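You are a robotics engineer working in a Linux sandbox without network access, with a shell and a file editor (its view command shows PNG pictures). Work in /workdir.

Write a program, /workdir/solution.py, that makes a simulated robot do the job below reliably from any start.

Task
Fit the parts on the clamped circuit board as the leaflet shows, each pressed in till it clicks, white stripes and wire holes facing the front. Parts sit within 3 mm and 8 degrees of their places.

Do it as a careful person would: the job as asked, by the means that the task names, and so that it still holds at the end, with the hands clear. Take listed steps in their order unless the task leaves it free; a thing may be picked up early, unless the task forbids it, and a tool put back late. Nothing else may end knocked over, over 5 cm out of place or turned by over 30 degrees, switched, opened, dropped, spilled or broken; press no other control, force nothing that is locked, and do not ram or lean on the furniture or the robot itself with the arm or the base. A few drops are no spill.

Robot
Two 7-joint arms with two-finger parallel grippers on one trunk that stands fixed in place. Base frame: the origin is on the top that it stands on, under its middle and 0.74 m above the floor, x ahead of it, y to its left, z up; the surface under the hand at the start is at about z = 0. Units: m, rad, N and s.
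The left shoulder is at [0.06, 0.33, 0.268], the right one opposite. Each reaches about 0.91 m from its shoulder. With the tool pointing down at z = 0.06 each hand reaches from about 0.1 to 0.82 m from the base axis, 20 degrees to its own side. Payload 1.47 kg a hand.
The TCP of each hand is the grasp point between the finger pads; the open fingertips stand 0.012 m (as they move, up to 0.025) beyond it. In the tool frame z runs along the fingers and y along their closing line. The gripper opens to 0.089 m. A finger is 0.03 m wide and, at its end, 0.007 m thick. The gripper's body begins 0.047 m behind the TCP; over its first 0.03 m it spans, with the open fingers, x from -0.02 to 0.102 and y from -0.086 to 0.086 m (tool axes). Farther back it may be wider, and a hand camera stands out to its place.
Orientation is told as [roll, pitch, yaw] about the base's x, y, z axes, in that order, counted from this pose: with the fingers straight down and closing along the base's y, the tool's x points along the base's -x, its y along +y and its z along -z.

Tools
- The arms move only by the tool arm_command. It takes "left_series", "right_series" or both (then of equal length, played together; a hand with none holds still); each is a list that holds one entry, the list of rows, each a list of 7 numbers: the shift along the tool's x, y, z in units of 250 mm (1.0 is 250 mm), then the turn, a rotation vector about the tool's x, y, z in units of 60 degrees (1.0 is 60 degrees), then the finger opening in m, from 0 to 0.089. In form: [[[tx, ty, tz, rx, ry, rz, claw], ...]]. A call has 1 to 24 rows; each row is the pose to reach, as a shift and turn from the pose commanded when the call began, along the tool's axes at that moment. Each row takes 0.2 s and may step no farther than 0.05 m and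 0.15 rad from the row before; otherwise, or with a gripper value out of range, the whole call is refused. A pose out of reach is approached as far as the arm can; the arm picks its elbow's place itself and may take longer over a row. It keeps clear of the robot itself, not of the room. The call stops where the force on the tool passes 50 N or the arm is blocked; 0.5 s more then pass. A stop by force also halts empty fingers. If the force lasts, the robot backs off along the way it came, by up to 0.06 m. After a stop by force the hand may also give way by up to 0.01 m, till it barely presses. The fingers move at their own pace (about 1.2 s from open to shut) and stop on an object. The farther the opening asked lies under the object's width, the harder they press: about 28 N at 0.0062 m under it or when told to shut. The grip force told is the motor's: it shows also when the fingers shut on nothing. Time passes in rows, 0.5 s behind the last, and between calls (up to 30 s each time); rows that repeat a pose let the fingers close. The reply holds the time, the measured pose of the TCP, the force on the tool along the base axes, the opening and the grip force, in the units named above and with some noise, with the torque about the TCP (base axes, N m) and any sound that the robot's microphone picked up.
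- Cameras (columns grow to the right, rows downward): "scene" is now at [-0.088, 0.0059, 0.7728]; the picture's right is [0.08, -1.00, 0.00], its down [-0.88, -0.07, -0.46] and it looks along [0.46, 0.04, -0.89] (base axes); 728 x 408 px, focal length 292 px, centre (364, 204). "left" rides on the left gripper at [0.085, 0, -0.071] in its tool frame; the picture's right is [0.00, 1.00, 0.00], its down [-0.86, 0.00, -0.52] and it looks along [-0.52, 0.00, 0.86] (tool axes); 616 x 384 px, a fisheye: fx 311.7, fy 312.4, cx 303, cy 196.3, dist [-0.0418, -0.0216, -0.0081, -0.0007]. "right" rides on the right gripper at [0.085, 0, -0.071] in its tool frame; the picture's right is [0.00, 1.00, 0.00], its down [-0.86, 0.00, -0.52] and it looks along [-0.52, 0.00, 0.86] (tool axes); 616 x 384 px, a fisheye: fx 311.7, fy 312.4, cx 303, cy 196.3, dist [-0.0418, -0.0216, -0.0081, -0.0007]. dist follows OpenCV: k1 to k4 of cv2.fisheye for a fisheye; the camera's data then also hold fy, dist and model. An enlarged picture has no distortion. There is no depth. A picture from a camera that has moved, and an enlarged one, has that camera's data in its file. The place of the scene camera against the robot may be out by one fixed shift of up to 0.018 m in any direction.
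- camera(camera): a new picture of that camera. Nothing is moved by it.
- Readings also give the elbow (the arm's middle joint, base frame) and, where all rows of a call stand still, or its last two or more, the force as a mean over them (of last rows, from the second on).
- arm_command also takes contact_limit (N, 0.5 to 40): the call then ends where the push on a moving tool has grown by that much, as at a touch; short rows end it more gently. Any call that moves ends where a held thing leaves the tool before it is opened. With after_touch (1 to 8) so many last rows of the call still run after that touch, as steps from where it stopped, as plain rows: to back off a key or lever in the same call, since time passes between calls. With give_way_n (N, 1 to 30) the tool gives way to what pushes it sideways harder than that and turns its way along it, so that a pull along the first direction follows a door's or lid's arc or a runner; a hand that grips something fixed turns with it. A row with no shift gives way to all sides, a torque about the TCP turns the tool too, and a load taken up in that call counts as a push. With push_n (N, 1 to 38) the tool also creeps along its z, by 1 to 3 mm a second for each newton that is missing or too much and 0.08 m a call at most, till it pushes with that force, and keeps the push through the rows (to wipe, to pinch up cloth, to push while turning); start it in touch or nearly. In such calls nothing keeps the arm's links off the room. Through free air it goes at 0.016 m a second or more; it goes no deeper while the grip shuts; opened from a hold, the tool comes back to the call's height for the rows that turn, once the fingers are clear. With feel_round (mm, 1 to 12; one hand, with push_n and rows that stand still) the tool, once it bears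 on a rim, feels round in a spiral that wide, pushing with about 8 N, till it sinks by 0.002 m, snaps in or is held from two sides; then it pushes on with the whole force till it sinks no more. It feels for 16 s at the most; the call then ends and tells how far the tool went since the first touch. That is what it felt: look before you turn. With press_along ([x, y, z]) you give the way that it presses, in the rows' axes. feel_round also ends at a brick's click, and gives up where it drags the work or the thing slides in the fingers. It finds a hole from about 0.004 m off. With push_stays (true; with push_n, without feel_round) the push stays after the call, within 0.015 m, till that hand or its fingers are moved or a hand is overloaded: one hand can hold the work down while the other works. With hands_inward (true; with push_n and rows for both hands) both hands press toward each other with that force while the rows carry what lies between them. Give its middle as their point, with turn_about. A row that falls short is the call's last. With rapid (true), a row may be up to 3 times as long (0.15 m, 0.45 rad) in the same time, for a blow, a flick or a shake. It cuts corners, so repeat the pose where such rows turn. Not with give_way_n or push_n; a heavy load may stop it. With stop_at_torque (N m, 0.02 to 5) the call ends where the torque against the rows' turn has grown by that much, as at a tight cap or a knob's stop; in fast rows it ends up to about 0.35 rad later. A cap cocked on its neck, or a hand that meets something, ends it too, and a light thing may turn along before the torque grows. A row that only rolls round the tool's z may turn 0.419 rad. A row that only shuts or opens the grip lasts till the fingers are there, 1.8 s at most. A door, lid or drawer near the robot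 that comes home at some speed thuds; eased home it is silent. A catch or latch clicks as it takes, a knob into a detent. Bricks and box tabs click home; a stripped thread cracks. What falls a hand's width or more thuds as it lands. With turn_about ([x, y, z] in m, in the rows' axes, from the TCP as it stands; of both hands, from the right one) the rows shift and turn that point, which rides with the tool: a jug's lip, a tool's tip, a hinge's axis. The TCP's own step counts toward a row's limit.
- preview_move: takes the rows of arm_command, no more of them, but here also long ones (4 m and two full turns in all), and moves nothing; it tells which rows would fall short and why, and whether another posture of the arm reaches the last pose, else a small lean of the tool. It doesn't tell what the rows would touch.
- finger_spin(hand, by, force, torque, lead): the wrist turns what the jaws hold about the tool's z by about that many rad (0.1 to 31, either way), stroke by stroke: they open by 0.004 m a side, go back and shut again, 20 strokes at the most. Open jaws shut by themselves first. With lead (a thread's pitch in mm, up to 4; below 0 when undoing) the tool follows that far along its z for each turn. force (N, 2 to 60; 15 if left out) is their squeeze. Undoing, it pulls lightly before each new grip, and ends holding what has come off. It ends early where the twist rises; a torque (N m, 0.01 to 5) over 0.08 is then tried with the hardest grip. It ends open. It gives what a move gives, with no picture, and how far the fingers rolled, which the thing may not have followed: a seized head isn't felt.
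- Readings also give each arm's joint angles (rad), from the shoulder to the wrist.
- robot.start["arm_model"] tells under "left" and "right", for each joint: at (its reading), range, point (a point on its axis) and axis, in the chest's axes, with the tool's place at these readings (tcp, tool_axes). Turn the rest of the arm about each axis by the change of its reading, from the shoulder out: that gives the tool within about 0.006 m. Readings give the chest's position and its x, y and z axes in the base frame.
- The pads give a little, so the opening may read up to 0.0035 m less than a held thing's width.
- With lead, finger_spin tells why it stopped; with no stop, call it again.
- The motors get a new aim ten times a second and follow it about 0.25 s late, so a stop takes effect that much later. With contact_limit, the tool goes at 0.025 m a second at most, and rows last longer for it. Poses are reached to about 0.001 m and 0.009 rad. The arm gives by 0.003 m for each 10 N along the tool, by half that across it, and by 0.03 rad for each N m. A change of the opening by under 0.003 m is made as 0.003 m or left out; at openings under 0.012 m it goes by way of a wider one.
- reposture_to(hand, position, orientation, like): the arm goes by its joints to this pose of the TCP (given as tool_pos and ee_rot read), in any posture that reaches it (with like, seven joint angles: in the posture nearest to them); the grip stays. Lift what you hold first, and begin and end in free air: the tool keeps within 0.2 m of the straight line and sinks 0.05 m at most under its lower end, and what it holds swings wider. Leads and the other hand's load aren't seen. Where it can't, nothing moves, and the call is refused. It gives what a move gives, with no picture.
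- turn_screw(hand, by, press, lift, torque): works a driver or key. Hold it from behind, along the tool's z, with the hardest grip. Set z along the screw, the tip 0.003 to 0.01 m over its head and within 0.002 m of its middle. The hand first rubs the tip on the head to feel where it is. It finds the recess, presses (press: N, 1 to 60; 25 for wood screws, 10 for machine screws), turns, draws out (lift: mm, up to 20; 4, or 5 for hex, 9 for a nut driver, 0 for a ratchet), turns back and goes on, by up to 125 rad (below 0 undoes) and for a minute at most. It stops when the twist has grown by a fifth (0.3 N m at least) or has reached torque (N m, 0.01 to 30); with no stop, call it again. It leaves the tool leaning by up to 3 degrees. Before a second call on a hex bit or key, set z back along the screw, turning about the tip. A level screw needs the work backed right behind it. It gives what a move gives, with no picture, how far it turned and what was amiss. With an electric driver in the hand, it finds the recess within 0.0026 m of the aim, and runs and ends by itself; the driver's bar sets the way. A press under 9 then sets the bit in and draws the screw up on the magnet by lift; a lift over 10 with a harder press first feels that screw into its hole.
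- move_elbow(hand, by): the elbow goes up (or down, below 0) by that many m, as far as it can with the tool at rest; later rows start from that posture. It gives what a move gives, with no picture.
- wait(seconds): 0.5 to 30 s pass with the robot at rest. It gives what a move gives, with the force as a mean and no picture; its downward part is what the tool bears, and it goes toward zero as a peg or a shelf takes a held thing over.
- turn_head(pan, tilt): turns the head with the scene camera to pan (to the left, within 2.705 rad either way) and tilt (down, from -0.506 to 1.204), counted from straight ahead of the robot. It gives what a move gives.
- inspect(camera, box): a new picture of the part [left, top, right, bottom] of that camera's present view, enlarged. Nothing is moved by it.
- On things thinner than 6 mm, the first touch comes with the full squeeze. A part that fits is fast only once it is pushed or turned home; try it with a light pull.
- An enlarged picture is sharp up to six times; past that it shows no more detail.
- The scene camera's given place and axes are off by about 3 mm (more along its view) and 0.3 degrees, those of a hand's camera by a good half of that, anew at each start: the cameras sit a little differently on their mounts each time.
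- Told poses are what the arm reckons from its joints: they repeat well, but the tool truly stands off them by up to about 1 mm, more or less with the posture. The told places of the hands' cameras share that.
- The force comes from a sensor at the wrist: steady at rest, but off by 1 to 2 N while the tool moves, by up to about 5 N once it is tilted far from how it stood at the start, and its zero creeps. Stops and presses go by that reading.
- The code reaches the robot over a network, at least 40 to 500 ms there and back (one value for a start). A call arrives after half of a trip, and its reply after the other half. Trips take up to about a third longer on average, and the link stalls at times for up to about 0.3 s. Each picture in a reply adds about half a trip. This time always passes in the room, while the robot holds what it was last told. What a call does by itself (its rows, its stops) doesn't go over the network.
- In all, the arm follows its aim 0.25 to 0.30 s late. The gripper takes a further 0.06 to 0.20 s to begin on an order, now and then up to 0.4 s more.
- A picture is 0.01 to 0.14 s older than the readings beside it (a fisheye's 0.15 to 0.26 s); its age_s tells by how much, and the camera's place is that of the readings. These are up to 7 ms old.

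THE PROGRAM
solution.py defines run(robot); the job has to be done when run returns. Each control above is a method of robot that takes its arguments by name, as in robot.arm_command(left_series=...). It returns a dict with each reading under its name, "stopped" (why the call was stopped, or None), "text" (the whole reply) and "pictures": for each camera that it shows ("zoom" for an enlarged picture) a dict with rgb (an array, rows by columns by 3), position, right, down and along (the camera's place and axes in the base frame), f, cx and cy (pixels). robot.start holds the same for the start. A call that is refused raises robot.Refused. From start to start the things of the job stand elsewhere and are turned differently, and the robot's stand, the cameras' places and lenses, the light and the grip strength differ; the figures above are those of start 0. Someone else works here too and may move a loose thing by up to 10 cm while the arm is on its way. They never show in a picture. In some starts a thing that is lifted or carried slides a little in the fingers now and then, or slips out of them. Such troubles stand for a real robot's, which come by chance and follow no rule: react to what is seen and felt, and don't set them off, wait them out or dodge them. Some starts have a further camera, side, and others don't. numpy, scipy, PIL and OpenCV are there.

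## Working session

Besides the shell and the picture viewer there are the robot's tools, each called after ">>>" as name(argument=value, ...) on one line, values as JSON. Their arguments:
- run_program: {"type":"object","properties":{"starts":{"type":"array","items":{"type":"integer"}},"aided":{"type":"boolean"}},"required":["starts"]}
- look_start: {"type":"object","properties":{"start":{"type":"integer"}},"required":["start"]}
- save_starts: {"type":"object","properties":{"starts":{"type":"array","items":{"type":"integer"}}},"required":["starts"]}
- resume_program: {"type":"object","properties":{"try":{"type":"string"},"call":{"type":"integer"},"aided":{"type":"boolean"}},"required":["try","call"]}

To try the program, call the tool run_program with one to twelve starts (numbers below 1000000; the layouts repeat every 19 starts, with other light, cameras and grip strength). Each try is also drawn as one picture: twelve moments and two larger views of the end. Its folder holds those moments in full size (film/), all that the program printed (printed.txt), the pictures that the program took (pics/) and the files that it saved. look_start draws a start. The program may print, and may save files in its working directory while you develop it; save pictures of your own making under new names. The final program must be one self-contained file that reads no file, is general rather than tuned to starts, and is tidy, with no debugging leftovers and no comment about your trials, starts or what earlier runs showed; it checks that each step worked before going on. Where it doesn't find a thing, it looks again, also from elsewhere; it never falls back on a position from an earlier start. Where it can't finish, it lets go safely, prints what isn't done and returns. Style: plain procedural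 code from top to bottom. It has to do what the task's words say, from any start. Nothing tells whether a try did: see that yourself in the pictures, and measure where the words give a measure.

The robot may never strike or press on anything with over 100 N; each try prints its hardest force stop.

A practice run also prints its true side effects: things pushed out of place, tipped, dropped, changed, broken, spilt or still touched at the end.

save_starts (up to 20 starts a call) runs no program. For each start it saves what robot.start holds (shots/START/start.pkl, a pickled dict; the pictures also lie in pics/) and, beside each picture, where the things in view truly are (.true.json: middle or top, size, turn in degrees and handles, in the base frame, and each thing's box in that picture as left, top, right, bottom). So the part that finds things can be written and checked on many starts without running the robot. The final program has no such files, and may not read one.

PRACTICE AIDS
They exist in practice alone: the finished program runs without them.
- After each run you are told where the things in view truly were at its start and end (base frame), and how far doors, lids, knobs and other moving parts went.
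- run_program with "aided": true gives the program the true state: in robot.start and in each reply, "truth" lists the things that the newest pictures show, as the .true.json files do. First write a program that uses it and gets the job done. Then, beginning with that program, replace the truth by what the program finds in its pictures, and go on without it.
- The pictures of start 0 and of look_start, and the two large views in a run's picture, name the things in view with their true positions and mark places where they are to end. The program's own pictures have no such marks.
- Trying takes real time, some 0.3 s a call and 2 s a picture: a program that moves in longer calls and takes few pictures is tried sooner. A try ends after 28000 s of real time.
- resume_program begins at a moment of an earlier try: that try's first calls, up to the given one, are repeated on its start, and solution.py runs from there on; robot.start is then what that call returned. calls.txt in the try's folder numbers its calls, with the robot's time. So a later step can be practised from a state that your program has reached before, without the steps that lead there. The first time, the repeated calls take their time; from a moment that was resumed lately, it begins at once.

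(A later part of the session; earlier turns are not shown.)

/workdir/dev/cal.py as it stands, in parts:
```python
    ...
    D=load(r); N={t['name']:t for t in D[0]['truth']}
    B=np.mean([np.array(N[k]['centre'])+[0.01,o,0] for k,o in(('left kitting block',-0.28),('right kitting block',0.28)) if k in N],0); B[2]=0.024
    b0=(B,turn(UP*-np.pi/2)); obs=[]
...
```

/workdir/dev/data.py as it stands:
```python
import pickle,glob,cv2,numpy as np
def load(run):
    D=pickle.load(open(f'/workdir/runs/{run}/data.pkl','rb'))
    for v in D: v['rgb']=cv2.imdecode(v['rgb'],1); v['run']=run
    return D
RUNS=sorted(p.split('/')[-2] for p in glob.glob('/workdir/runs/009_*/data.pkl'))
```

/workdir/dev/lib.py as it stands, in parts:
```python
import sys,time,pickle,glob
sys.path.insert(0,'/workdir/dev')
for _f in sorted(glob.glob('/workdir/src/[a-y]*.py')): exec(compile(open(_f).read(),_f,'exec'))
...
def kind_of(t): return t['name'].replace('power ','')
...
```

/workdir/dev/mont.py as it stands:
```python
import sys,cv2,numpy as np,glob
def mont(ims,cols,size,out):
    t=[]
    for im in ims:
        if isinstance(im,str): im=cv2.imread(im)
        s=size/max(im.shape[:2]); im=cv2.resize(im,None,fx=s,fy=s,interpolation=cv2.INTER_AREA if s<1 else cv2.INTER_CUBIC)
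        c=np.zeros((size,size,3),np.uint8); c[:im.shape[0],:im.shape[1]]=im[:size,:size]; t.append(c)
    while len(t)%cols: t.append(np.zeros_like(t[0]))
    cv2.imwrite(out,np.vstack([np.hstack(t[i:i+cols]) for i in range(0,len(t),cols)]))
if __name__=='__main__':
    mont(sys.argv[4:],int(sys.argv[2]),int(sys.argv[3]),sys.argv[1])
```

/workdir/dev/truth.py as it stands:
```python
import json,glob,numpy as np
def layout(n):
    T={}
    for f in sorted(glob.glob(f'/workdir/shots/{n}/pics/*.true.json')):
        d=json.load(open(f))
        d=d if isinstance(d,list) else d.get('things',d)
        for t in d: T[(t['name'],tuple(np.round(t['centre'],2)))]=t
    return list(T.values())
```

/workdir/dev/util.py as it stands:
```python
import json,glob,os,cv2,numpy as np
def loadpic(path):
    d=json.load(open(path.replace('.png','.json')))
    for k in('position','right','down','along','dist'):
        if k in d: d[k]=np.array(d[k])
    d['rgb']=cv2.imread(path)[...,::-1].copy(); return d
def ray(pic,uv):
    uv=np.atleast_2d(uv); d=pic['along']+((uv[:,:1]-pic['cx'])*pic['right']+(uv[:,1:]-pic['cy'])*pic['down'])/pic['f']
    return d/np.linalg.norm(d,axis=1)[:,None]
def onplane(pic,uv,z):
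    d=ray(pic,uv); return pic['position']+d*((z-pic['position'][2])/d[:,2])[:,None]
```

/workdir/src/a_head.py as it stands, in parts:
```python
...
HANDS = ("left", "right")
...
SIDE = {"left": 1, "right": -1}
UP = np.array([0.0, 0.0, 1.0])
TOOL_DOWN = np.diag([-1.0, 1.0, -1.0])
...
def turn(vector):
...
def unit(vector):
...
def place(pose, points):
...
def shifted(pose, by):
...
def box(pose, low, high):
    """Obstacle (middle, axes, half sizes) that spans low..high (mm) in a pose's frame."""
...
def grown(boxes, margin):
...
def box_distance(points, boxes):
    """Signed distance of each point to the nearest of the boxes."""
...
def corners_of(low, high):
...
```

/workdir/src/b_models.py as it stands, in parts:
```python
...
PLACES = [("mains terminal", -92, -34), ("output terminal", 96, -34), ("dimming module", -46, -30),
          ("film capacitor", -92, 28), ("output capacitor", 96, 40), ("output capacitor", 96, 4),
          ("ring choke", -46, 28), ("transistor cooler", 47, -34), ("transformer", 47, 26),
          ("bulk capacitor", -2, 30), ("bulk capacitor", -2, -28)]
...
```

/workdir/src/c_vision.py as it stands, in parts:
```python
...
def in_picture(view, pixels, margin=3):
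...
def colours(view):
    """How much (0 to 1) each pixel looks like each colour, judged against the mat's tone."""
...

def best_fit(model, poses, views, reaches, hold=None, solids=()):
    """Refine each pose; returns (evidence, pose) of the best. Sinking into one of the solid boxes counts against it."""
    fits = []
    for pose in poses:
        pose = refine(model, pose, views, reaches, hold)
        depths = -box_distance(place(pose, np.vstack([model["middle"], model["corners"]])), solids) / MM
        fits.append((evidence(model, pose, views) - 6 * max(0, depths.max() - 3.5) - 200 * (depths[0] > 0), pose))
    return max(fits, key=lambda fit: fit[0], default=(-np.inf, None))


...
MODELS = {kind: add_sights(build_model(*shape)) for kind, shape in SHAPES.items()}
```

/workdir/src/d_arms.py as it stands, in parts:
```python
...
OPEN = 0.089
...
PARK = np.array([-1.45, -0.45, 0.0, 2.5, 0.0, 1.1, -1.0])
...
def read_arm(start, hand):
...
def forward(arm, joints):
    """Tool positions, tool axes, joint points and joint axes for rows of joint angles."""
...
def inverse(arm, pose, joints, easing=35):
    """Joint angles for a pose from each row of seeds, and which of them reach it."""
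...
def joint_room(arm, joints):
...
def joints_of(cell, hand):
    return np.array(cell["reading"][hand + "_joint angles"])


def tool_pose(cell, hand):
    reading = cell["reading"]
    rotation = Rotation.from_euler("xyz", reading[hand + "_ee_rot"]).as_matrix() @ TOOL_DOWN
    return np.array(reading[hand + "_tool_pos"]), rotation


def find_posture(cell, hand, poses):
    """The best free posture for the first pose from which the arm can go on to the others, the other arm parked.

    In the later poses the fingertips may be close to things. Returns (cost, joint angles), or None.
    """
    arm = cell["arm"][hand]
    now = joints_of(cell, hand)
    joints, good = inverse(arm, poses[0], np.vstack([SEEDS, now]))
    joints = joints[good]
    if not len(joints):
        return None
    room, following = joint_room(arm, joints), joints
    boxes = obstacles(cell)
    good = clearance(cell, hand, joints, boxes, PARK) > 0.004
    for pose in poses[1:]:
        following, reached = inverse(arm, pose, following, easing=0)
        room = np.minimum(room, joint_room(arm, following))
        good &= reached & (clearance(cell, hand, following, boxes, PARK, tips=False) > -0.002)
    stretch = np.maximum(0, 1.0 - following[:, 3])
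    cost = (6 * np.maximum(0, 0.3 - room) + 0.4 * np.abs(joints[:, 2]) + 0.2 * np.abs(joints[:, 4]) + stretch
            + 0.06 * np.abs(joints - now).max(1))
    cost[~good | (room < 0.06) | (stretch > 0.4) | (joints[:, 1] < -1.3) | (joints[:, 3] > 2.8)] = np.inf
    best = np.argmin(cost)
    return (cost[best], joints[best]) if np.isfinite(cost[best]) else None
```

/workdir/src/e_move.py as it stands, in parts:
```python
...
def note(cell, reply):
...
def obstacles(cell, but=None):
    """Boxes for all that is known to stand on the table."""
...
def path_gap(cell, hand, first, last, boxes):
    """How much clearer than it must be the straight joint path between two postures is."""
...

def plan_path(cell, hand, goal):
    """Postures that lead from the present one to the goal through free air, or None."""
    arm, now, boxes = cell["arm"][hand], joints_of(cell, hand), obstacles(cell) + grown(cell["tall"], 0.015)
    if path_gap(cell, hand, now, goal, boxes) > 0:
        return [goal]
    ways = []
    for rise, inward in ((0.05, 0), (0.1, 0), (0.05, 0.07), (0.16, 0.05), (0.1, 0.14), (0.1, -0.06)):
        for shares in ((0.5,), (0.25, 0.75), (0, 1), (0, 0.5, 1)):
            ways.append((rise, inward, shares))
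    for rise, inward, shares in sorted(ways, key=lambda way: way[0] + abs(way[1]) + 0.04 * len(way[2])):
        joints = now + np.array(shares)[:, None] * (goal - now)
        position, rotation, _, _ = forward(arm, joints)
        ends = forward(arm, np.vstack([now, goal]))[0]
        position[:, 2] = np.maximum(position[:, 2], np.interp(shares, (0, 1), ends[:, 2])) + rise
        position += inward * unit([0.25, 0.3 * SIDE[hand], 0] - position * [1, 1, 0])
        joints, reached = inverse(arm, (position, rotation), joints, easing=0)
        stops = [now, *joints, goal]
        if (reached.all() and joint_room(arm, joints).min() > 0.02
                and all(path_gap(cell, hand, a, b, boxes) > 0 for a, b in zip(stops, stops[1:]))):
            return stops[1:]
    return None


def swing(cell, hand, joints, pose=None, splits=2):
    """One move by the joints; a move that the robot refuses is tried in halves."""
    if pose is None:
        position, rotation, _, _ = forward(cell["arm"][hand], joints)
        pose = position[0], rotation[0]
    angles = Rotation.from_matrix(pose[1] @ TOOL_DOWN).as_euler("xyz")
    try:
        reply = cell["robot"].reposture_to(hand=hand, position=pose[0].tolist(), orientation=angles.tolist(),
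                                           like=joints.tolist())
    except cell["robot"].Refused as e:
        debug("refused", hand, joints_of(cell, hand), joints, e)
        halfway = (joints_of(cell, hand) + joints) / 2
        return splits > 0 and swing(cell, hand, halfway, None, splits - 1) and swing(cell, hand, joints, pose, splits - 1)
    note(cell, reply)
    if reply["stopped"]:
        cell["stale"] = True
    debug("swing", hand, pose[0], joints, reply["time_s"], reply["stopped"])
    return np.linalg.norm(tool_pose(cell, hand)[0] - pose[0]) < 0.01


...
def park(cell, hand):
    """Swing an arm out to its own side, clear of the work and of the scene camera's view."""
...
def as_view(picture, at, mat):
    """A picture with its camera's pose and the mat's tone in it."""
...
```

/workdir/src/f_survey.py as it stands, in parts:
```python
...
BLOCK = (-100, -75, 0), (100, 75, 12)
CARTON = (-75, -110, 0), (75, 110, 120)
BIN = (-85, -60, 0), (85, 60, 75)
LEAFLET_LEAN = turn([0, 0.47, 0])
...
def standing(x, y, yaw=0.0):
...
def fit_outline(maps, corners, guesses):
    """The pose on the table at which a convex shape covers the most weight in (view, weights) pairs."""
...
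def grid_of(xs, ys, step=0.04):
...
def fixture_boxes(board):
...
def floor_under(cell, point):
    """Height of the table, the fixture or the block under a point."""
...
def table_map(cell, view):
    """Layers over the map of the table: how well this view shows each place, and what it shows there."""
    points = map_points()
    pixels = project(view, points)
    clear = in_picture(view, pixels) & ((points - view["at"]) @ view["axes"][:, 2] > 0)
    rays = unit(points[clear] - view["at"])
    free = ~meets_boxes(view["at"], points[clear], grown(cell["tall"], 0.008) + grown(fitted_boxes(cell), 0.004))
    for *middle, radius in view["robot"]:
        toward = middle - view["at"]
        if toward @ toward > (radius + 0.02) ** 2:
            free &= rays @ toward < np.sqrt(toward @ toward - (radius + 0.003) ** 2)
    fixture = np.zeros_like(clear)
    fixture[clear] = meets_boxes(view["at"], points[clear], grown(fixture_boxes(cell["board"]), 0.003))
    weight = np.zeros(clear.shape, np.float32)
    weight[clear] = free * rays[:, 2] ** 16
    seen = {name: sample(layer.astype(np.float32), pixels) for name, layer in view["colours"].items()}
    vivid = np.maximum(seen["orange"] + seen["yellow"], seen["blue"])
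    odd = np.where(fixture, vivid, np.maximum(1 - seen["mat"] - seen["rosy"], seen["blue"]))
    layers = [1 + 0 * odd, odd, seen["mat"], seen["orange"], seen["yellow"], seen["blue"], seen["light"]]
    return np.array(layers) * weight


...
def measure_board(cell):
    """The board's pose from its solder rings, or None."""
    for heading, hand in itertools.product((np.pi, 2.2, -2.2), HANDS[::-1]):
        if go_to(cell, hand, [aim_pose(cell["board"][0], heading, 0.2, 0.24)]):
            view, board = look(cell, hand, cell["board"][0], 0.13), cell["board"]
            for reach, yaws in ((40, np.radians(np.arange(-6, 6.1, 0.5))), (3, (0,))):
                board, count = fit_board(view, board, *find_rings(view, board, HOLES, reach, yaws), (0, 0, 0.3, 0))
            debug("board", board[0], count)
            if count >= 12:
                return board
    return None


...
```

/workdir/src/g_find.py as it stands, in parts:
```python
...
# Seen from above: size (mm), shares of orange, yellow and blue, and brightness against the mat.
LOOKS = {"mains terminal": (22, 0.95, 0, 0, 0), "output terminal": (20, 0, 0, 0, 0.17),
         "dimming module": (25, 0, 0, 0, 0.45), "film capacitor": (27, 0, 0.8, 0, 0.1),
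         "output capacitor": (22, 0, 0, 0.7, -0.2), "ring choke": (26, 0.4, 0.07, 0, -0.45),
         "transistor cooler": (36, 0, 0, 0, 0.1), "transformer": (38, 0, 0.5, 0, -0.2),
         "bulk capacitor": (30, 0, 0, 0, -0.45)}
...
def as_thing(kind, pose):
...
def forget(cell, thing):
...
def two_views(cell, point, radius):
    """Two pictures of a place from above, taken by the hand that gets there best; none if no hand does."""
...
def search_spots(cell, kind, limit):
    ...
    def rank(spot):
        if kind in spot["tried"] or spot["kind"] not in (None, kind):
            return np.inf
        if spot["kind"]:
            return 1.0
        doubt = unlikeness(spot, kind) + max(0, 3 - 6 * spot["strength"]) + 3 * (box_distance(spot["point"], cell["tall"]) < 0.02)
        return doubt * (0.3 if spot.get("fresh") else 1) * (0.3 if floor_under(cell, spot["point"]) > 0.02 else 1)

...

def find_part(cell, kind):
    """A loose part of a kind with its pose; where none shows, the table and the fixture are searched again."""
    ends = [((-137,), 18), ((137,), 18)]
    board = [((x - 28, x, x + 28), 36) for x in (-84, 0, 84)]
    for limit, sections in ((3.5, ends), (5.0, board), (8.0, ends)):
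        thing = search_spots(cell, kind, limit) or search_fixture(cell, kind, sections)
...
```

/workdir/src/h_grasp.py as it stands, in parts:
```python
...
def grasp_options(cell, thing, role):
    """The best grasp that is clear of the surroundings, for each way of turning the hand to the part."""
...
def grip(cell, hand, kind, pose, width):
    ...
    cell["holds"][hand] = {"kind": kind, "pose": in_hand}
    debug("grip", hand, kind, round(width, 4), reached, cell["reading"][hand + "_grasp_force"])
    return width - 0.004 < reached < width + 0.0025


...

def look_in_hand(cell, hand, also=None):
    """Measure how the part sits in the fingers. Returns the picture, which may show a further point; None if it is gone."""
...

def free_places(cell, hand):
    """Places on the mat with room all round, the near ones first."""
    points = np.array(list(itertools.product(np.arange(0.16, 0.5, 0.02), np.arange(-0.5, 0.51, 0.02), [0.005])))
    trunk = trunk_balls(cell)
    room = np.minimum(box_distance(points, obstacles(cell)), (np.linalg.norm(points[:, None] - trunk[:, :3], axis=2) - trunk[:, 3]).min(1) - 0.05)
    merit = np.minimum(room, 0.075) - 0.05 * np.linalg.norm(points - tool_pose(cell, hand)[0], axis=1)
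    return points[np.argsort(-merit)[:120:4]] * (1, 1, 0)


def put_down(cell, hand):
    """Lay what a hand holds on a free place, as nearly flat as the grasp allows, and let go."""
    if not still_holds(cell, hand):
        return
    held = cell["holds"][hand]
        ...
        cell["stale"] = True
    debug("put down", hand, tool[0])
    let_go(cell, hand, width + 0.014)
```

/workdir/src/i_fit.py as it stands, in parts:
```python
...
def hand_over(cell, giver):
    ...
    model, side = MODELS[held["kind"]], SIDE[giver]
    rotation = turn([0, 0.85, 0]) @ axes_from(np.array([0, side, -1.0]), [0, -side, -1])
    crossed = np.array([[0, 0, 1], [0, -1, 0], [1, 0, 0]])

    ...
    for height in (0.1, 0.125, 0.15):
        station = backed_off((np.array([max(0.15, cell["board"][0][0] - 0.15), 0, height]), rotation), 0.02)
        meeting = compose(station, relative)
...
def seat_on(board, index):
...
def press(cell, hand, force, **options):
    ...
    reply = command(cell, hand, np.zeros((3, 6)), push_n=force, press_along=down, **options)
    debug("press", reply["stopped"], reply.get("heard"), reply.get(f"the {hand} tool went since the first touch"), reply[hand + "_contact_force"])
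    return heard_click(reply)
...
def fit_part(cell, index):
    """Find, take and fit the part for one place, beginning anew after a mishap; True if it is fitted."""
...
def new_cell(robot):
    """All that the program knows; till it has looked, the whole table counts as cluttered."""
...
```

```bash
cd /workdir; cat > dev/ed.py <<'EOF'
def sub(path, old, new, count=1):
    path='/workdir/'+path; s=open(path).read(); assert old in s, (path, old[:60]); open(path,'w').write(s.replace(old,new,count))
def between(path, a, b, new):
    path='/workdir/'+path; s=open(path).read(); i=s.index(a); j=s.index(b,i) if b else len(s); open(path,'w').write(s[:i]+new+s[j:])
V,X,A,M,C,S,F,G,I='src/c_vision.py src/c_xboard.py src/d_arms.py src/e_move.py src/f_calib.py src/f_survey.py src/g_find.py src/h_grasp.py src/i_fit.py'.split()
B='src/b_models.py'
EOF
cd dev; python - <<'EOF'
from ed import *
sub(S,'''    clear = in_picture(view, pixels) & ((points - view["at"]) @ view["axes"][:, 2] > 0)
''','''    ahead, below = (points - view["at"]) @ view["axes"][:, 2], (points - view["at"]) @ view["axes"][:, 1]
    clear = in_picture(view, pixels) & (ahead > 0) & (below < 0.5 * ahead)
''')
sub(S,'''np.maximum(1 - seen["mat"] - seen["rosy"], seen["blue"]))''','''np.maximum(1 - seen["mat"] - seen["rosy"], vivid))''')
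sub(F,'''+ 3 * (box_distance(spot["point"], cell["tall"]) < 0.02)
''','''
        doubt += 3 * (box_distance(spot["point"], cell["tall"]) < 0.02 or spot["point"][0] < 0.04)
''')
sub(F,'''spot["strength"]) 
''','''spot["strength"])
''')
sub(F,'''        if spot["kind"]:
            return 1.0''','''        if spot["kind"]:
            return 0.3''')
sub(I,'turn([0, 0.85, 0])','turn([0, 1.05, 0])')
sub(I,'max(0.15, cell["board"][0][0] - 0.15)','max(0.18, cell["board"][0][0] - 0.145)')
sub(A,'''            + 0.06 * np.abs(joints - now).max(1))''','''            + np.maximum(0, 0.2 - joints[:, 5]) + 0.06 * np.abs(joints - now).max(1))''')
between(M,'def plan_path','def swing','''def detours(arm, hand, now, goal):
    """Rows of postures to go by: first ones that raise the tool and draw it in, then ones spread round the way."""
    ends = forward(arm, np.vstack([now, goal]))[0]
    ways = itertools.product(((0.05, 0), (0.1, 0), (0.05, 0.07), (0.16, 0.05), (0.1, 0.14), (0.1, -0.06)),
                             ((0.5,), (0.25, 0.75), (0, 1), (0, 0.5, 1)))
    for (rise, inward), shares in sorted(ways, key=lambda way: np.abs(way[0]).sum() + 0.04 * len(way[1])):
        joints = now + np.outer(shares, goal - now)
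        position, rotation, _, _ = forward(arm, joints)
        position[:, 2] = np.maximum(position[:, 2], np.interp(shares, (0, 1), ends[:, 2])) + rise
        position += inward * unit([0.25, 0.3 * SIDE[hand], 0] - position * [1, 1, 0])
        joints, reached = inverse(arm, (position, rotation), joints, easing=0)
        if reached.all():
            yield joints
    random = np.random.default_rng(0)
    for shares in [(0.5,), (0.2, 0.7), (0, 0.5, 1)] * 100:
        joints = now + np.outer(shares, goal - now) + random.normal(0, 0.25, 7)
        if joints[:, 3].max() < 2.75:
            yield joints


def plan_path(cell, hand, goal):
    """Postures that lead from the present one to the goal through free air, or None."""
    arm, now, boxes = cell["arm"][hand], joints_of(cell, hand), obstacles(cell) + grown(cell["tall"], 0.015)
    for between in itertools.chain([[]], detours(arm, hand, now, goal)):
        stops = [now, *between, goal]
        if (all(joint_room(arm, stop) > 0.02 for stop in between)
                and all(path_gap(cell, hand, a, b, boxes) > 0 for a, b in zip(stops, stops[1:]))):
            return stops[1:]
    return None


''')
between(G,'def free_places','def put_down','''def free_places(cell, hand):
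    """Places on the mat with room all round and well within reach; near ones that were not used before come first."""
    points = np.array(list(itertools.product(np.arange(0.18, 0.56, 0.02), np.arange(-0.56, 0.57, 0.02), [0.005])))
    merit = np.minimum(box_distance(points, obstacles(cell) + grown(cell["tall"], 0.08)), 0.065)
    merit -= 0.04 * np.linalg.norm(points - tool_pose(cell, hand)[0], axis=1)
    for arm in cell["arm"].values():
        merit -= 0.5 * np.maximum(0, 0.27 - np.linalg.norm((points - arm["points"][0])[:, :2], axis=1))
    for used, _ in cell["attempted"][-3:]:
        merit -= 0.02 * (np.linalg.norm(points - used, axis=1) < 0.06)
    return points[np.argsort(-merit)[:150:3]] * (1, 1, 0)


''')
EOF
cat > fake.py <<'EOF'
# kinematic dry run of the planning layer over the 19 layouts
from lib import *
from truth import layout
import lib, collections
G=lib.__dict__
START=pickle.load(open('/workdir/shots/0/start.pkl','rb'))
class Fake:
    class Refused(Exception): pass
    def __init__(s,n):
        s.start=START; s.arm={h:read_arm(START,h) for h in HANDS}; s.q={h:PARK.copy() for h in HANDS}; s.w=dict.fromkeys(HANDS,OPEN); s.t=0; s.n=0; s.gw=0.02; s.short=[]
    def reply(s):
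        s.n+=1; r={'time_s':s.t,'stopped':None,'heard':'snap'}
        for h in HANDS:
            p,R,_,_=forward(s.arm[h],s.q[h])
            r.update({h+'_tool_pos':p[0],h+'_ee_rot':Rotation.from_matrix(R[0]@TOOL_DOWN).as_euler('xyz'),h+'_joint angles':s.q[h].copy(),h+'_width':s.w[h],h+'_grasp_force':0,h+'_contact_force':[0,0,0]})
        return r
    def wait(s,seconds): s.t+=1; return s.reply()
    def reposture_to(s,hand,position,orientation,like):
        s.t+=1+np.abs(s.q[hand]-like).max(); s.q[hand]=np.array(like); return s.reply()
    def arm_command(s,**k):
        for h in HANDS:
            if h+'_series' in k:
                rows=k[h+'_series'][0]; p,R,_,_=forward(s.arm[h],s.q[h]); s.t+=.6+.2*len(rows)
                for row in rows:
                    row=np.array(row); q,ok=inverse(s.arm[h],(p[0]+R[0]@row[:3]*.25,R[0]@turn(row[3:6]*np.pi/3)),s.q[h],easing=0); s.q[h]=q[0]
                if not ok[0]: s.short.append(h)
                if 'push_n' in k: s.q[h]=inverse(s.arm[h],(p[0]-.008*UP,R[0]),s.q[h],easing=0)[0][0]
                if row[6]>0: s.w[h]=row[6]
                elif np.abs(row[:6]).max()==0 and 'push_n' not in k: s.w[h]=s.gw
        return s.reply()
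def lying(kind,xy,rng,yaw=None):
    m=MODELS[kind]
    rolls=[rng.uniform(0,6.28)] if m['round'] else [0,np.pi] if kind!='output terminal' else [0,np.pi,np.pi/2]
    R=turn(UP*(rng.uniform(0,6.28) if yaw is None else yaw))@turn([np.pi/2,0,0])@turn(UP*rng.choice(rolls))
    if kind=='transformer' and rng.random()<.5: R=turn(UP*rng.uniform(0,6.28))
    p=np.array([*xy,0])-R@m['middle']; p[2]=-(m['corners']@R[2]).min()
    return p,R
EV=collections.Counter(); LOG=[]
def dbg(tag,*a):
    if tag in('no path','put down'): EV[tag]+=1; LOG.append((tag,a))
    if tag=='plan': EV['plan '+(a[1]['role'] if a[1] else 'NONE')]+=1; LOG.append((a[0],a[1] and (a[1]['role'],a[1]['hand'],a[1]['tips'])))
G['debug']=dbg
G['look']=lambda cell,hand,point,radius:{'tool':tool_pose(cell,hand)}
G['look_in_hand']=lambda cell,hand,also=None:True
G['best_fit']=lambda model,poses,*a:(99,poses[0])
G['find_rings']=lambda *a:(0,0)
G['fit_board']=lambda view,board,*a:(board,9)
_grip=G['grip']
def grip_(cell,hand,kind,pose,width):
    cell['robot'].gw=width; return _grip(cell,hand,kind,pose,width)
G['grip']=grip_
def find_(cell,kind):
    th=[t for t in cell['loose'] if t['kind']==kind][0]
    R=th['pose'][1]
    if abs(R[2,2])<.95:
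        ax=np.cross(UP,R[:,2]); R=turn(unit(ax)*np.arcsin(R[2,2]))@R
    p=th['point']-R@MODELS[kind]['middle']; p[2]=-(MODELS[kind]['corners']@R[2]).min()+floor_under(cell,th['point'])
    th.update(as_thing(kind,(p,R)))
    if not two_views(cell,th['point'],.05): EV['NOVIEW']+=1; LOG.append(('NOVIEW',th['point']))
    return th
G['find_part']=find_
def trial(n,seed):
    rng=np.random.default_rng(seed*100+n); L=layout(n); robot=Fake(n); cell=new_cell(robot); note(cell,robot.reply())
    get=lambda s:[t for t in L if s in t['name']]
    b=get('left kit')[0]['centre'] if get('left kit') else np.add(get('right kit')[0]['centre'],(0,.56,0)); bx,by=b[0]+.01,b[1]-.28
    cell['board']=np.array([bx,by,.024]),turn(-UP*np.pi/2)
    lf=get('leaflet')[0]; R=turn(UP*np.radians(lf['yaw']+90)); foot=np.array([*lf['centre'][:2],0])-R[:,0]*.09
    cell['tall']=[box((foot,R@LEAFLET_LEAN),(-12,-216,-15),(130,216,302)),box(standing(bx+.33,by-.5,np.pi/2),np.subtract(CARTON[0],6),np.add(CARTON[1],6)),box(standing(bx+.325,by+.52,np.pi/2),np.subtract(BIN[0],6),np.add(BIN[1],6))]
    cell['tall'][1]=box(standing(bx+.33,by-.5),np.subtract(CARTON[0],6),np.add(CARTON[1],6))
    cell['low']=fixture_boxes(cell['board'])+[box(standing(bx-.01,by+s*.28),*BLOCK) for s in (1,-1)]
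    for t in L:
        k=kind_of(t)
        if k in MODELS and not any(np.linalg.norm(o['point'][:2]-t['centre'][:2])<.02 for o in cell['loose']):
            pose=lying(k,t['centre'][:2],rng); cell['loose'].append(as_thing(k,shifted(pose,UP*floor_under(cell,np.array(t['centre'])))))
    LOG.clear(); t0=time.process_time()
    for i in range(11):
        del LOG[:]
        if not fit_part(cell,i): print('  FAIL',n,seed,PLACES[i][0],LOG[:7]); EV['FAIL']+=1; cell['fitted'].append(as_thing(PLACES[i][0],seat_on(cell['board'],i))); cell['holds']=dict.fromkeys(HANDS)
        elif len(LOG)>1: print('  ',n,seed,LOG[:6])
    if not all(park(cell,h) for h in HANDS): print('  NO PARK')
    print(n,(round(bx,2),round(by,2)),'calls',robot.n,'t',round(robot.t),'short',robot.short,'cpu',round(time.process_time()-t0),flush=True)
if __name__=='__main__':
    seed=int(sys.argv[1])
    for n in eval(sys.argv[2]): trial(n,seed)
    print(dict(EV))
EOF
export OMP_NUM_THREADS=1 OPENBLAS_NUM_THREADS=1; (timeout 550 python fake.py 0 "range(0,10)" > /tmp/f0.txt 2>&1 &  timeout 550 python fake.py 0 "range(10,19)" > /tmp/f1.txt 2>&1; wait); cat /tmp/f0.txt /tmp/f1.txt | sed 's/array//g; s/  */ /g' | cut -c1-330
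```

```text
 0 0 [('bulk capacitor', ('anyhow', 'right', ([0.242, 0.293, 0.002]))), ('put down', ('right', ([0.241, 0.12 , 0.027]))), ('bulk capacitor', ('foot', 'left', ([0.296, 0.434, 0.008])))]
0 (0.38, 0.0) calls 346 t 553 short [] cpu 7
 1 0 [('mains terminal', ('anyhow', 'right', ([0.181, 0.318, 0.008]))), ('put down', ('right', ([0.239, 0.079, 0.031]))), ('mains terminal', ('foot', 'right', ([0.251, 0.091, 0.002])))]
 FAIL 1 0 film capacitor [('film capacitor', None), ('film capacitor', None), ('film capacitor', None), ('film capacitor', None), ('film capacitor', None), ('film capacitor', None), ('film capacitor', None)]
1 (0.38, 0.15) calls 323 t 507 short [] cpu 11
 2 0 [('dimming module', ('anyhow', 'right', ([ 0.123, -0.465, 0.013]))), ('put down', ('right', ([ 0.222, -0.558, 0.031]))), ('dimming module', ('foot', 'right', ([ 0.231, -0.549, 0.005])))]
 2 0 [('film capacitor', ('anyhow', 'right', ([ 0.512, -0.332, 0.002]))), ('put down', ('right', ([ 0.204, -0.076, 0.027]))), ('film capacitor', ('foot', 'left', ([ 0.211, -0.069, 0.002])))]
 2 0 [('output capacitor', ('anyhow', 'right', ([ 0.334, -0.534, 0.002]))), ('put down', ('right', ([ 0.22 , -0.571, 0.027]))), ('output capacitor', ('foot', 'left', ([ 0.202, -0.235, 0.001])))]
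 2 0 [('transistor cooler', ('foot', 'left', ([ 0.482, -0.013, 0.011]))), ('put down', ('right', ([ 0.225, -0.025, 0.03 ]))), ('transistor cooler', ('foot', 'right', ([ 0.251, -0.051, 0.001])))]
2 (0.38, -0.15) calls 384 t 601 short [] cpu 9
 3 0 [('film capacitor', ('anyhow', 'right', ([ 0.248, -0.476, 0.008]))), ('put down', ('right', ([ 0.259, -0.54 , 0.031]))), ('film capacitor', ('foot', 'right', ([ 0.275, -0.54 , 0.002])))]
 3 0 [('output capacitor', ('anyhow', 'left', ([ 0.163, -0.053, 0.003]))), ('put down', ('left', ([0.347, 0.4 , 0.028]))), ('output capacitor', ('foot', 'right', ([ 0.379, -0.158, 0.001])))]
 3 0 [('output capacitor', ('foot', 'left', ([0.323, 0.4 , 0.005]))), ('put down', ('right', ([0.365, 0.365, 0.029]))), ('output capacitor', ('foot', 'left', ([0.391, 0.391, 0.001])))]
3 (0.28, -0.05) calls 392 t 627 short [] cpu 10
 4 0 [('mains terminal', ('anyhow', 'right', ([0.277, 0.123, 0.003]))), ('put down', ('right', ([ 0.172, -0.008, 0.028]))), ('mains terminal', ('foot', 'right', ([0.191, 0.011, 0.002])))]
 4 0 [('film capacitor', ('anyhow', 'right', ([0.282, 0.053, 0.002]))), ('put down', ('right', ([ 0.2 , -0.035, 0.027]))), ('film capacitor', ('foot', 'right', ([ 0.2 , -0.005, 0.002])))]
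Traceback (most recent call last):
 File "/workdir/dev/fake.py", line 84, in <module>
 for n in eval(sys.argv[2]): trial(n,seed)
 ~~~~~^^^^^^^^
 File "/workdir/dev/fake.py", line 78, in trial
 if not fit_part(cell,i): print(' FAIL',n,seed,PLACES[i][0],LOG[:7]); EV['FAIL']+=1; cell['fitted'].append(as_thing(PLACES[i][0],seat_on(cell['board'],i))); cell['holds']=dict.fromkeys(HANDS)
 ~~~~~~~~^^^^^^^^
 File "/workdir/src/i_fit.py", line 153, in fit_part
 thing = find_part(cell, kind)
 File "/workdir/dev/fake.py", line 53, in find_
 th=[t for t in cell['loose'] if t['kind']==kind][0]
 ~~~~~~~~~~~~~~~~~~~~~~~~~~~~~~~~~~~~~~~~~~~~~^^^
IndexError: list index out of range
 10 0 [('output terminal', ('anyhow', 'left', ([ 0.089, -0.244, 0.013]))), ('put down', ('left', ([0.18 , 0.077, 0.03 ]))), ('output terminal', ('foot', 'right', ([0.18 , 0.065, 0.002])))]
 FAIL 10 0 film capacitor [('film capacitor', None), ('film capacitor', None), ('film capacitor', None), ('film capacitor', None), ('film capacitor', None), ('film capacitor', None), ('film capacitor', None)]
 FAIL 10 0 output capacitor [('output capacitor', None), ('output capacitor', None), ('output capacitor', None), ('output capacitor', None), ('output capacitor', None), ('output capacitor', None), ('output capacitor', None)]
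 FAIL 10 0 output capacitor [('output capacitor', None), ('output capacitor', None), ('output capacitor', None), ('output capacitor', None), ('output capacitor', None), ('output capacitor', None), ('output capacitor', None)]
 FAIL 10 0 ring choke [('ring choke', None), ('ring choke', None), ('ring choke', None), ('ring choke', None), ('ring choke', None), ('ring choke', None), ('ring choke', None)]
10 (0.36, 0.02) calls 311 t 470 short [] cpu 34
 FAIL 11 0 output capacitor [('output capacitor', None), ('output capacitor', None), ('output capacitor', None), ('output capacitor', None), ('output capacitor', None), ('output capacitor', None), ('output capacitor', None)]
 FAIL 11 0 output capacitor [('output capacitor', None), ('output capacitor', None), ('output capacitor', None), ('output capacitor', None), ('output capacitor', None), ('output capacitor', None), ('output capacitor', None)]
 FAIL 11 0 ring choke [('ring choke', None), ('ring choke', None), ('ring choke', None), ('ring choke', None), ('ring choke', None), ('ring choke', None), ('ring choke', None)]
 11 0 [('transistor cooler', ('anyhow', 'right', ([0.349, 0.013, 0.013]))), ('put down', ('right', ([ 0.203, -0.02 , 0.038]))), ('transistor cooler', ('foot', 'right', ([ 0.184, -0.02 , 0.002])))]
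11 (0.38, -0.15) calls 315 t 476 short [] cpu 39
 FAIL 12 0 dimming module [('dimming module', None), ('dimming module', None), ('dimming module', None), ('dimming module', None), ('dimming module', None), ('dimming module', None), ('dimming module', None)]
 12 0 [('NOVIEW', ([0.19 , 0.371, 0.01 ])), ('ring choke', ('anyhow', 'right', ([0.173, 0.379, 0.008]))), ('put down', ('right', ([0.17 , 0.08 , 0.031]))), ('ring choke', ('foot', 'right', ([0.16 , 0.08 , 0.002])))]
12 (0.38, 0.15) calls 319 t 502 short [] cpu 12
 13 0 [('output capacitor', ('anyhow', 'left', ([ 0.208, -0.334, 0.008]))), ('put down', ('left', ([ 0.34 , -0.395, 0.031]))), ('output capacitor', ('anyhow', 'right', ([ 0.34 , -0.37 , 0.008]))), ('put down', ('right', ([ 0.38 , -0.419, 0.031]))), ('output capacitor', ('foot', 'right', ([ 0.38 , -0.404, 0.001])))]
 13 0 [('NOVIEW', ([ 0.162, -0.337, 0.017])), ('transformer', ('anyhow', 'right', ([ 0.144, -0.33 , 0.023]))), ('put down', ('right', ([ 0.337, -0.403, 0.029]))), ('transformer', ('anyhow', 'right', ([ 0.325, -0.415, 0.008]))), ('put down', ('right', ([ 0.397, -0.38 , 0.031]))), ('transformer', ('foot', 'right', ([ 0.364, -0.38 
13 (0.33, 0.05) calls 381 t 589 short [] cpu 11
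 14 0 [('mains terminal', ('anyhow', 'left', ([0.446, 0.02 , 0.011]))), ('put down', ('left', ([0.215, 0. , 0.034]))), ('mains terminal', ('foot', 'left', ([0.235, 0. , 0.002])))]
 14 0 [('output terminal', ('anyhow', 'right', ([ 0.202, -0.449, 0.013]))), ('put down', ('right', ([ 0.222, -0.562, 0.031]))), ('output terminal', ('foot', 'right', ([ 0.208, -0.548, 0.005])))]
 14 0 [('dimming module', ('anyhow', 'right', ([ 0.406, -0.326, 0.002]))), ('put down', ('right', ([ 0.164, -0.024, 0.027]))), ('dimming module', ('foot', 'left', ([ 0.191, -0.051, 0.002])))]
 14 0 [('film capacitor', ('anyhow', 'right', ([ 0.47 , -0.323, 0.004]))), ('put down', ('right', ([ 0.219, -0.56 , 0.028]))), ('film capacitor', ('foot', 'right', ([ 0.204, -0.56 , 0.005])))]
14 (0.38, -0.15) calls 389 t 611 short [] cpu 9
 15 0 [('mains terminal', ('foot', 'right', ([0.289, 0.144, 0.029]))), ('put down', ('left', ([ 0.166, -0.046, 0.029]))), ('mains terminal', ('foot', 'left', ([ 0.191, -0.071, 0.001])))]
 FAIL 15 0 output terminal [('output terminal', None), ('output terminal', None), ('output terminal', None), ('output terminal', None), ('output terminal', None), ('output terminal', None), ('output terminal', None)]
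 FAIL 15 0 transistor cooler [('transistor cooler', None), ('transistor cooler', None), ('transistor cooler', None), ('transistor cooler', None), ('transistor cooler', None), ('transistor cooler', None), ('transistor cooler', None)]
 15 0 [('transformer', ('anyhow', 'left', ([ 0.51 , -0.055, 0.005]))), ('put down', ('left', ([0.52 , 0.373, 0.029]))), ('transformer', ('foot', 'left', ([0.52 , 0.376, 0.003])))]
15 (0.32, 0.08) calls 361 t 552 short [] cpu 17
 16 0 [('mains terminal', ('anyhow', 'left', ([0.503, 0.258, 0.002]))), ('put down', ('left', ([0.444, 0.416, 0.026]))), ('mains terminal', ('foot', 'left', ([0.451, 0.409, 0.002])))]
 16 0 [('output terminal', ('anyhow', 'right', ([ 0.173, -0.413, 0.014]))), ('put down', ('right', ([ 0.257, -0.523, 0.031]))), ('output terminal', ('foot', 'right', ([ 0.271, -0.509, 0.001])))]
 16 0 [('dimming module', ('anyhow', 'left', ([ 0.115, -0.189, 0.008]))), ('put down', ('left', ([ 0.181, -0.079, 0.031]))), ('dimming module', ('foot', 'left', ([ 0.169, -0.091, 0.002])))]
 FAIL 16 0 output capacitor [('output capacitor', None), ('output capacitor', None), ('output capacitor', None), ('output capacitor', None), ('output capacitor', None), ('output capacitor', None), ('output capacitor', None)]
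 FAIL 16 0 output capacitor [('output capacitor', None), ('output capacitor', None), ('output capacitor', None), ('output capacitor', None), ('output capacitor', None), ('output capacitor', None), ('output capacitor', None)]
 16 0 [('ring choke', ('anyhow', 'right', ([0.095, 0.22 , 0.008]))), ('put down', ('right', ([0.18 , 0.073, 0.031]))), ('ring choke', ('foot', 'right', ([0.18 , 0.1 , 0.002])))]
 16 0 [('transistor cooler', ('anyhow', 'left', ([ 0.431, -0.05 , 0.012]))), ('put down', ('left', ([ 0.192, -0.028, 0.036]))), ('transistor cooler', ('foot', 'right', ([ 0.191, -0.029, 0.002])))]
16 (0.33, 0.0) calls 367 t 558 short [] cpu 19
 17 0 [('dimming module', ('anyhow', 'left', ([0.266, 0.073, 0.002]))), ('put down', ('left', ([0.2 , 0.091, 0.027]))), ('dimming module', ('foot', 'right', ([0.2 , 0.065, 0.002])))]
 17 0 [('ring choke', ('anyhow', 'left', ([0.177, 0.44 , 0.008]))), ('put down', ('left', ([0.253, 0.513, 0.031]))), ('ring choke', ('foot', 'left', ([0.245, 0.505, 0.005])))]
 17 0 [('transistor cooler', ('anyhow', 'left', ([0.457, 0.269, 0.004]))), ('put down', ('left', ([0.46 , 0.529, 0.028]))), ('transistor cooler', ('foot', 'left', ([0.46 , 0.536, 0.002])))]
17 (0.38, 0.1) calls 354 t 553 short [] cpu 9
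 18 0 [('output capacitor', ('anyhow', 'left', ([ 0.278, -0.136, 0.002]))), ('put down', ('left', ([ 0.213, -0.1 , 0.027]))), ('output capacitor', ('foot', 'left', ([ 0.236, -0.1 , 0.001])))]
 18 0 [('transformer', ('anyhow', 'right', ([ 0.175, -0.425, 0.014]))), ('put down', ('right', ([ 0.284, -0.496, 0.031]))), ('transformer', ('anyhow', 'right', ([ 0.274, -0.506, 0.008]))), ('put down', ('right', ([ 0.34 , -0.5 , 0.031]))), ('transformer', ('foot', 'right', ([ 0.329, -0.511, 0.003])))]
18 (0.38, -0.05) calls 360 t 554 short [] cpu 10
{'plan foot': 85, 'plan anyhow': 23, 'put down': 24, 'plan NONE': 120, 'FAIL': 12, 'NOVIEW': 2, 'plan top': 3}
```

```bash
cd /workdir/dev; export OMP_NUM_THREADS=1 OPENBLAS_NUM_THREADS=1; cat > t1.py <<'EOF'
from lib import *
from truth import layout
out={}
for n in range(19):
    p=loadpic(f'/workdir/shots/{n}/pics/000_scene.png'); v=as_view(p,p['position'],None)
    seen=colours(v)
    (m,_),g=fit_outline([(v, seen["green"] - 0.1)], corners_of((-58, -115, 24), (58, 115, 24)), grid_of((0.15, 0.55), (-0.4, 0.4)))
    L=layout(n); bl=[(t['centre'][:2],t['yaw']) for t in L if 'kitting' in t['name']]
    print(n,m[:2],bl,[(t['name'][:9],t['centre'],t['tilt']) for t in L if kind_of(t) in MODELS and (t['tilt'] not in range(88,93) and not (t['tilt']==0 and 'transf' in t['name']) and not(t['tilt'] in range(96,101) and 'choke' in t['name']) or t['foot_top_z'][0]>.003)])
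EOF
python t1.py | sed 's/  */ /g'
```

```text
0 [ 0.387 -0.008] [([0.37, 0.28], -90.0), ([0.37, -0.28], -90.0)] [('transisto', [0.433, 0.161, 0.012], 102)]
1 [0.382 0.158] [([0.37, 0.43], -90.0), ([0.37, -0.13], -90.0)] [('film capa', [0.339, 0.004, 0.014], 90)]
2 [ 0.378 -0.158] [([0.37, 0.13], -90.0), ([0.37, -0.43], -90.0)] []
3 [ 0.269 -0.052] [([0.27, -0.33], -90.0), ([0.27, 0.23], -90.0)] []
4 [0.385 0.155] [([0.37, 0.43], -90.0), ([0.37, -0.13], -90.0)] []
5 [0.292 0.115] [([0.27, 0.38], -90.0), ([0.27, -0.18], -90.0)] [('ring chok', [0.361, 0.231, 0.013], 106), ('power tra', [0.317, -0.061, 0.019], 20)]
6 [ 0.332 -0.009] [([0.32, -0.267], -87.0), ([0.298, 0.316], -91.0)] [('ring chok', [0.391, 0.4, 0.015], 82), ('dimming m', [0.28, -0.145, 0.016], 90), ('bulk capa', [0.406, 0.119, 0.017], 111)]
7 [ 0.386 -0.057] [([0.37, 0.23], -90.0), ([0.359, -0.326], -89.0)] [('bulk capa', [0.461, 0.23, 0.027], 0)]
8 [ 0.374 -0.052] [([0.335, 0.236], -97.0), ([0.37, -0.33], -90.0)] [('mains ter', [0.461, -0.039, 0.009], 41), ('bulk capa', [0.37, 0.326, 0.014], 100)]
9 [ 0.388 -0.056] [([0.37, -0.33], -90.0), ([0.37, 0.23], -90.0)] [('ring chok', [0.453, 0.107, 0.013], 112), ('bulk capa', [0.464, -0.015, 0.016], 105)]
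10 [0.328 0.048] [([0.353, 0.301], -86.0), ([0.32, -0.23], -90.0)] [('ring chok', [0.328, 0.391, 0.012], 107)]
11 [ 0.374 -0.144] [([0.37, 0.13], -90.0), ([0.382, -0.444], -88.0)] [('film capa', [0.279, -0.37, 0.02], 0), ('ring chok', [0.39, 0.0, 0.015], 90), ('output ca', [0.399, -0.291, 0.016], 90)]
12 [0.373 0.155] [([0.37, -0.13], -90.0), ([0.37, 0.43], -90.0)] [('dimming m', [0.331, 0.006, 0.016], 90)]
13 [0.336 0.062] [([0.32, 0.33], -90.0), ([0.32, -0.23], -90.0)] []
14 [ 0.377 -0.141] [([0.37, -0.432], -90.0), ([0.37, 0.13], -90.0)] [('dimming m', [0.413, -0.348, 0.012], 116)]
15 [0.38 0.044] [([0.37, -0.23], -90.0), ([0.309, 0.357], -88.0)] [('transisto', [0.424, 0.362, 0.011], 100)]
16 [0.331 0.009] [([0.343, -0.279], -98.0), ([0.32, 0.28], -90.0)] [('power tra', [0.436, -0.195, 0.019], 16)]
17 [0.387 0.096] [([0.37, 0.38], -90.0), ([0.37, -0.18], -90.0)] [('bulk capa', [0.49, 0.381, 0.014], 100), ('transisto', [0.449, 0.265, 0.01], 102)]
18 [ 0.374 -0.036] [([0.37, 0.23], -90.0), ([0.37, -0.33], -90.0)] []
```

```bash
cd /workdir/dev; export OMP_NUM_THREADS=1 OPENBLAS_NUM_THREADS=1; python - <<'EOF'
from ed import *
K='dev/fake.py'
between(K,"    b=get('left kit')","    cell['board']","    bx,by=BOARDS[n]\n")
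sub(K,"class Fake:","BOARDS=[(.38,0),(.38,.15),(.38,-.15),(.28,-.05),(.38,.15),(.28,.1),(.33,0),(.38,-.05),(.38,-.05),(.38,-.05),(.33,.05),(.38,-.15),(.38,.15),(.33,.05),(.38,-.15),(.38,.05),(.33,0),(.38,.1),(.38,-.05)]\nclass Fake:")
sub(K,"[box(standing(bx-.01,by+s*.28),*BLOCK) for s in (1,-1)]","[box(standing(*t['centre'][:2],np.radians(t['yaw']+90)),*BLOCK) for t in get('kitting')]")
sub(K,"""            pose=lying(k,t['centre'][:2],rng); cell['loose'].append(as_thing(k,shifted(pose,UP*floor_under(cell,np.array(t['centre'])))))""",
"""            for i in range(400):
                xy=np.array(t['centre'][:2])+rng.normal(0,i*5e-5,2); pose=shifted(lying(k,xy,rng),UP*floor_under(cell,np.array([*xy,0])))
                if box_distance(place(pose,np.vstack([MODELS[k]['corners'],MODELS[k]['edges'][::5,:3]])),cell['low']).min()>-1e-4: break
            cell['loose'].append(as_thing(k,pose))""")
sub(K,"""print('  FAIL',n,seed,PLACES[i][0],LOG[:7]); EV""","""print('  FAIL',n,seed,PLACES[i][0],LOG[:3],why(cell,PLACES[i][0])); EV""")
sub(K,"def trial","""def why(cell,kind):
    th=[t for t in cell['loose'] if t['kind']==kind][0]; pickle.dump(({k:v for k,v in cell.items() if k not in('robot',)},th),open(f'/tmp/fail_{EV["FAIL"]}_{sys.argv[2][6:8]}.pkl','wb'))
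    return th['point'],[len(grasp_options(cell,th,r)) for r in ('foot','anyhow')]
def trial""")
sub(K,"        elif len(LOG)>1: print","        elif len(LOG)>3 or any(l[0] in('NOVIEW','no path') for l in LOG) or len(LOG)>1 and LOG[0][1][0]!='anyhow': print")
sub(K,"cell['holds']=dict.fromkeys(HANDS)\n","cell['holds']=dict.fromkeys(HANDS); cell['loose'].remove if 0 else forget(cell,[t for t in cell['loose'] if t['kind']==PLACES[i][0]][0])\n")
sub(K,"    th=[t for t in cell['loose'] if t['kind']==kind][0]\n    R=","    th=[t for t in cell['loose'] if t['kind']==kind]\n    if not th: print('NOPLACE',LOG); raise SystemExit\n    th=th[0]\n    R=")
EOF
(timeout 550 python fake.py 0 "range(0,10)" > /tmp/f0.txt 2>&1 &  timeout 550 python fake.py 0 "range(10,19)" > /tmp/f1.txt 2>&1; wait); cat /tmp/f0.txt /tmp/f1.txt | sed 's/array//g; s/  */ /g' | cut -c1-400
```

```text
0 (0.38, 0) calls 349 t 546 short [] cpu 8
 FAIL 1 0 output capacitor [('output capacitor', None), ('output capacitor', None), ('output capacitor', None)] (([ 0.257, -0.159, 0.008]), [0, 0])
1 (0.38, 0.15) calls 338 t 529 short [] cpu 13
2 (0.38, -0.15) calls 317 t 500 short [] cpu 8
 3 0 [('output capacitor', ('anyhow', 'left', ([ 0.17 , -0.058, 0.003]))), ('put down', ('left', ([0.395, 0.38 , 0.028]))), ('output capacitor', ('anyhow', 'right', ([ 0.364, -0.154, 0.007]))), ('put down', ('right', ([ 0.379, -0.481, 0.032]))), ('output capacitor', ('foot', 'left', ([0.364, 0.38 , 0.002])))]
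3 (0.28, -0.05) calls 377 t 591 short [] cpu 11
NOPLACE []
10 (0.33, 0.05) calls 378 t 597 short [] cpu 9
 FAIL 11 0 output capacitor [('output capacitor', None), ('output capacitor', None), ('output capacitor', None)] (([ 0.399, -0.291, 0.017]), [0, 0])
11 (0.38, -0.15) calls 317 t 492 short [] cpu 22
 12 0 [('NOVIEW', ([0.19 , 0.371, 0.01 ])), ('ring choke', ('anyhow', 'left', ([0.173, 0.357, 0.013]))), ('put down', ('left', ([0.223, 0.557, 0.031]))), ('ring choke', ('foot', 'left', ([0.206, 0.574, 0.005])))]
12 (0.38, 0.15) calls 379 t 585 short [] cpu 10
 13 0 [('NOVIEW', ([ 0.162, -0.337, 0.017])), ('transformer', ('anyhow', 'left', ([ 0.146, -0.348, 0.023]))), ('put down', ('left', ([ 0.32 , -0.396, 0.029]))), ('transformer', ('foot', 'right', ([ 0.32 , -0.434, 0.005])))]
13 (0.33, 0.05) calls 356 t 553 short [] cpu 9
 FAIL 14 0 dimming module [('dimming module', None), ('dimming module', None), ('dimming module', None)] (([ 0.414, -0.342, 0.008]), [0, 0])
14 (0.38, -0.15) calls 350 t 547 short [] cpu 13
 FAIL 15 0 output capacitor [('output capacitor', None), ('output capacitor', None), ('output capacitor', None)] (([ 0.484, -0.174, 0.008]), [0, 0])
15 (0.38, 0.05) calls 323 t 487 short [] cpu 14
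 FAIL 16 0 output capacitor [('output capacitor', None), ('output capacitor', None), ('output capacitor', None)] (([ 0.301, -0.36 , 0.008]), [0, 0])
 FAIL 16 0 output capacitor [('output capacitor', None), ('output capacitor', None), ('output capacitor', None)] (([ 0.455, -0.271, 0.008]), [0, 0])
16 (0.33, 0) calls 356 t 548 short [] cpu 23
 17 0 [('ring choke', ('anyhow', 'left', ([0.175, 0.453, 0.013]))), ('put down', ('left', ([0.261, 0.519, 0.031]))), ('ring choke', ('anyhow', 'left', ([0.268, 0.512, 0.001]))), ('put down', ('left', ([0.22 , 0.571, 0.026]))), ('ring choke', ('foot', 'left', ([0.22 , 0.538, 0.005])))]
17 (0.38, 0.1) calls 374 t 580 short [] cpu 11
 18 0 [('transformer', ('anyhow', 'right', ([ 0.179, -0.403, 0.023]))), ('put down', ('right', ([ 0.296, -0.484, 0.028]))), ('transformer', ('anyhow', 'right', ([ 0.274, -0.506, 0.008]))), ('put down', ('right', ([ 0.34 , -0.5 , 0.031]))), ('transformer', ('foot', 'right', ([ 0.329, -0.511, 0.003])))]
18 (0.38, -0.05) calls 372 t 574 short [] cpu 11
{'plan foot': 89, 'plan anyhow': 26, 'put down': 26, 'plan NONE': 50, 'FAIL': 5, 'plan top': 5, 'NOVIEW': 2}
```

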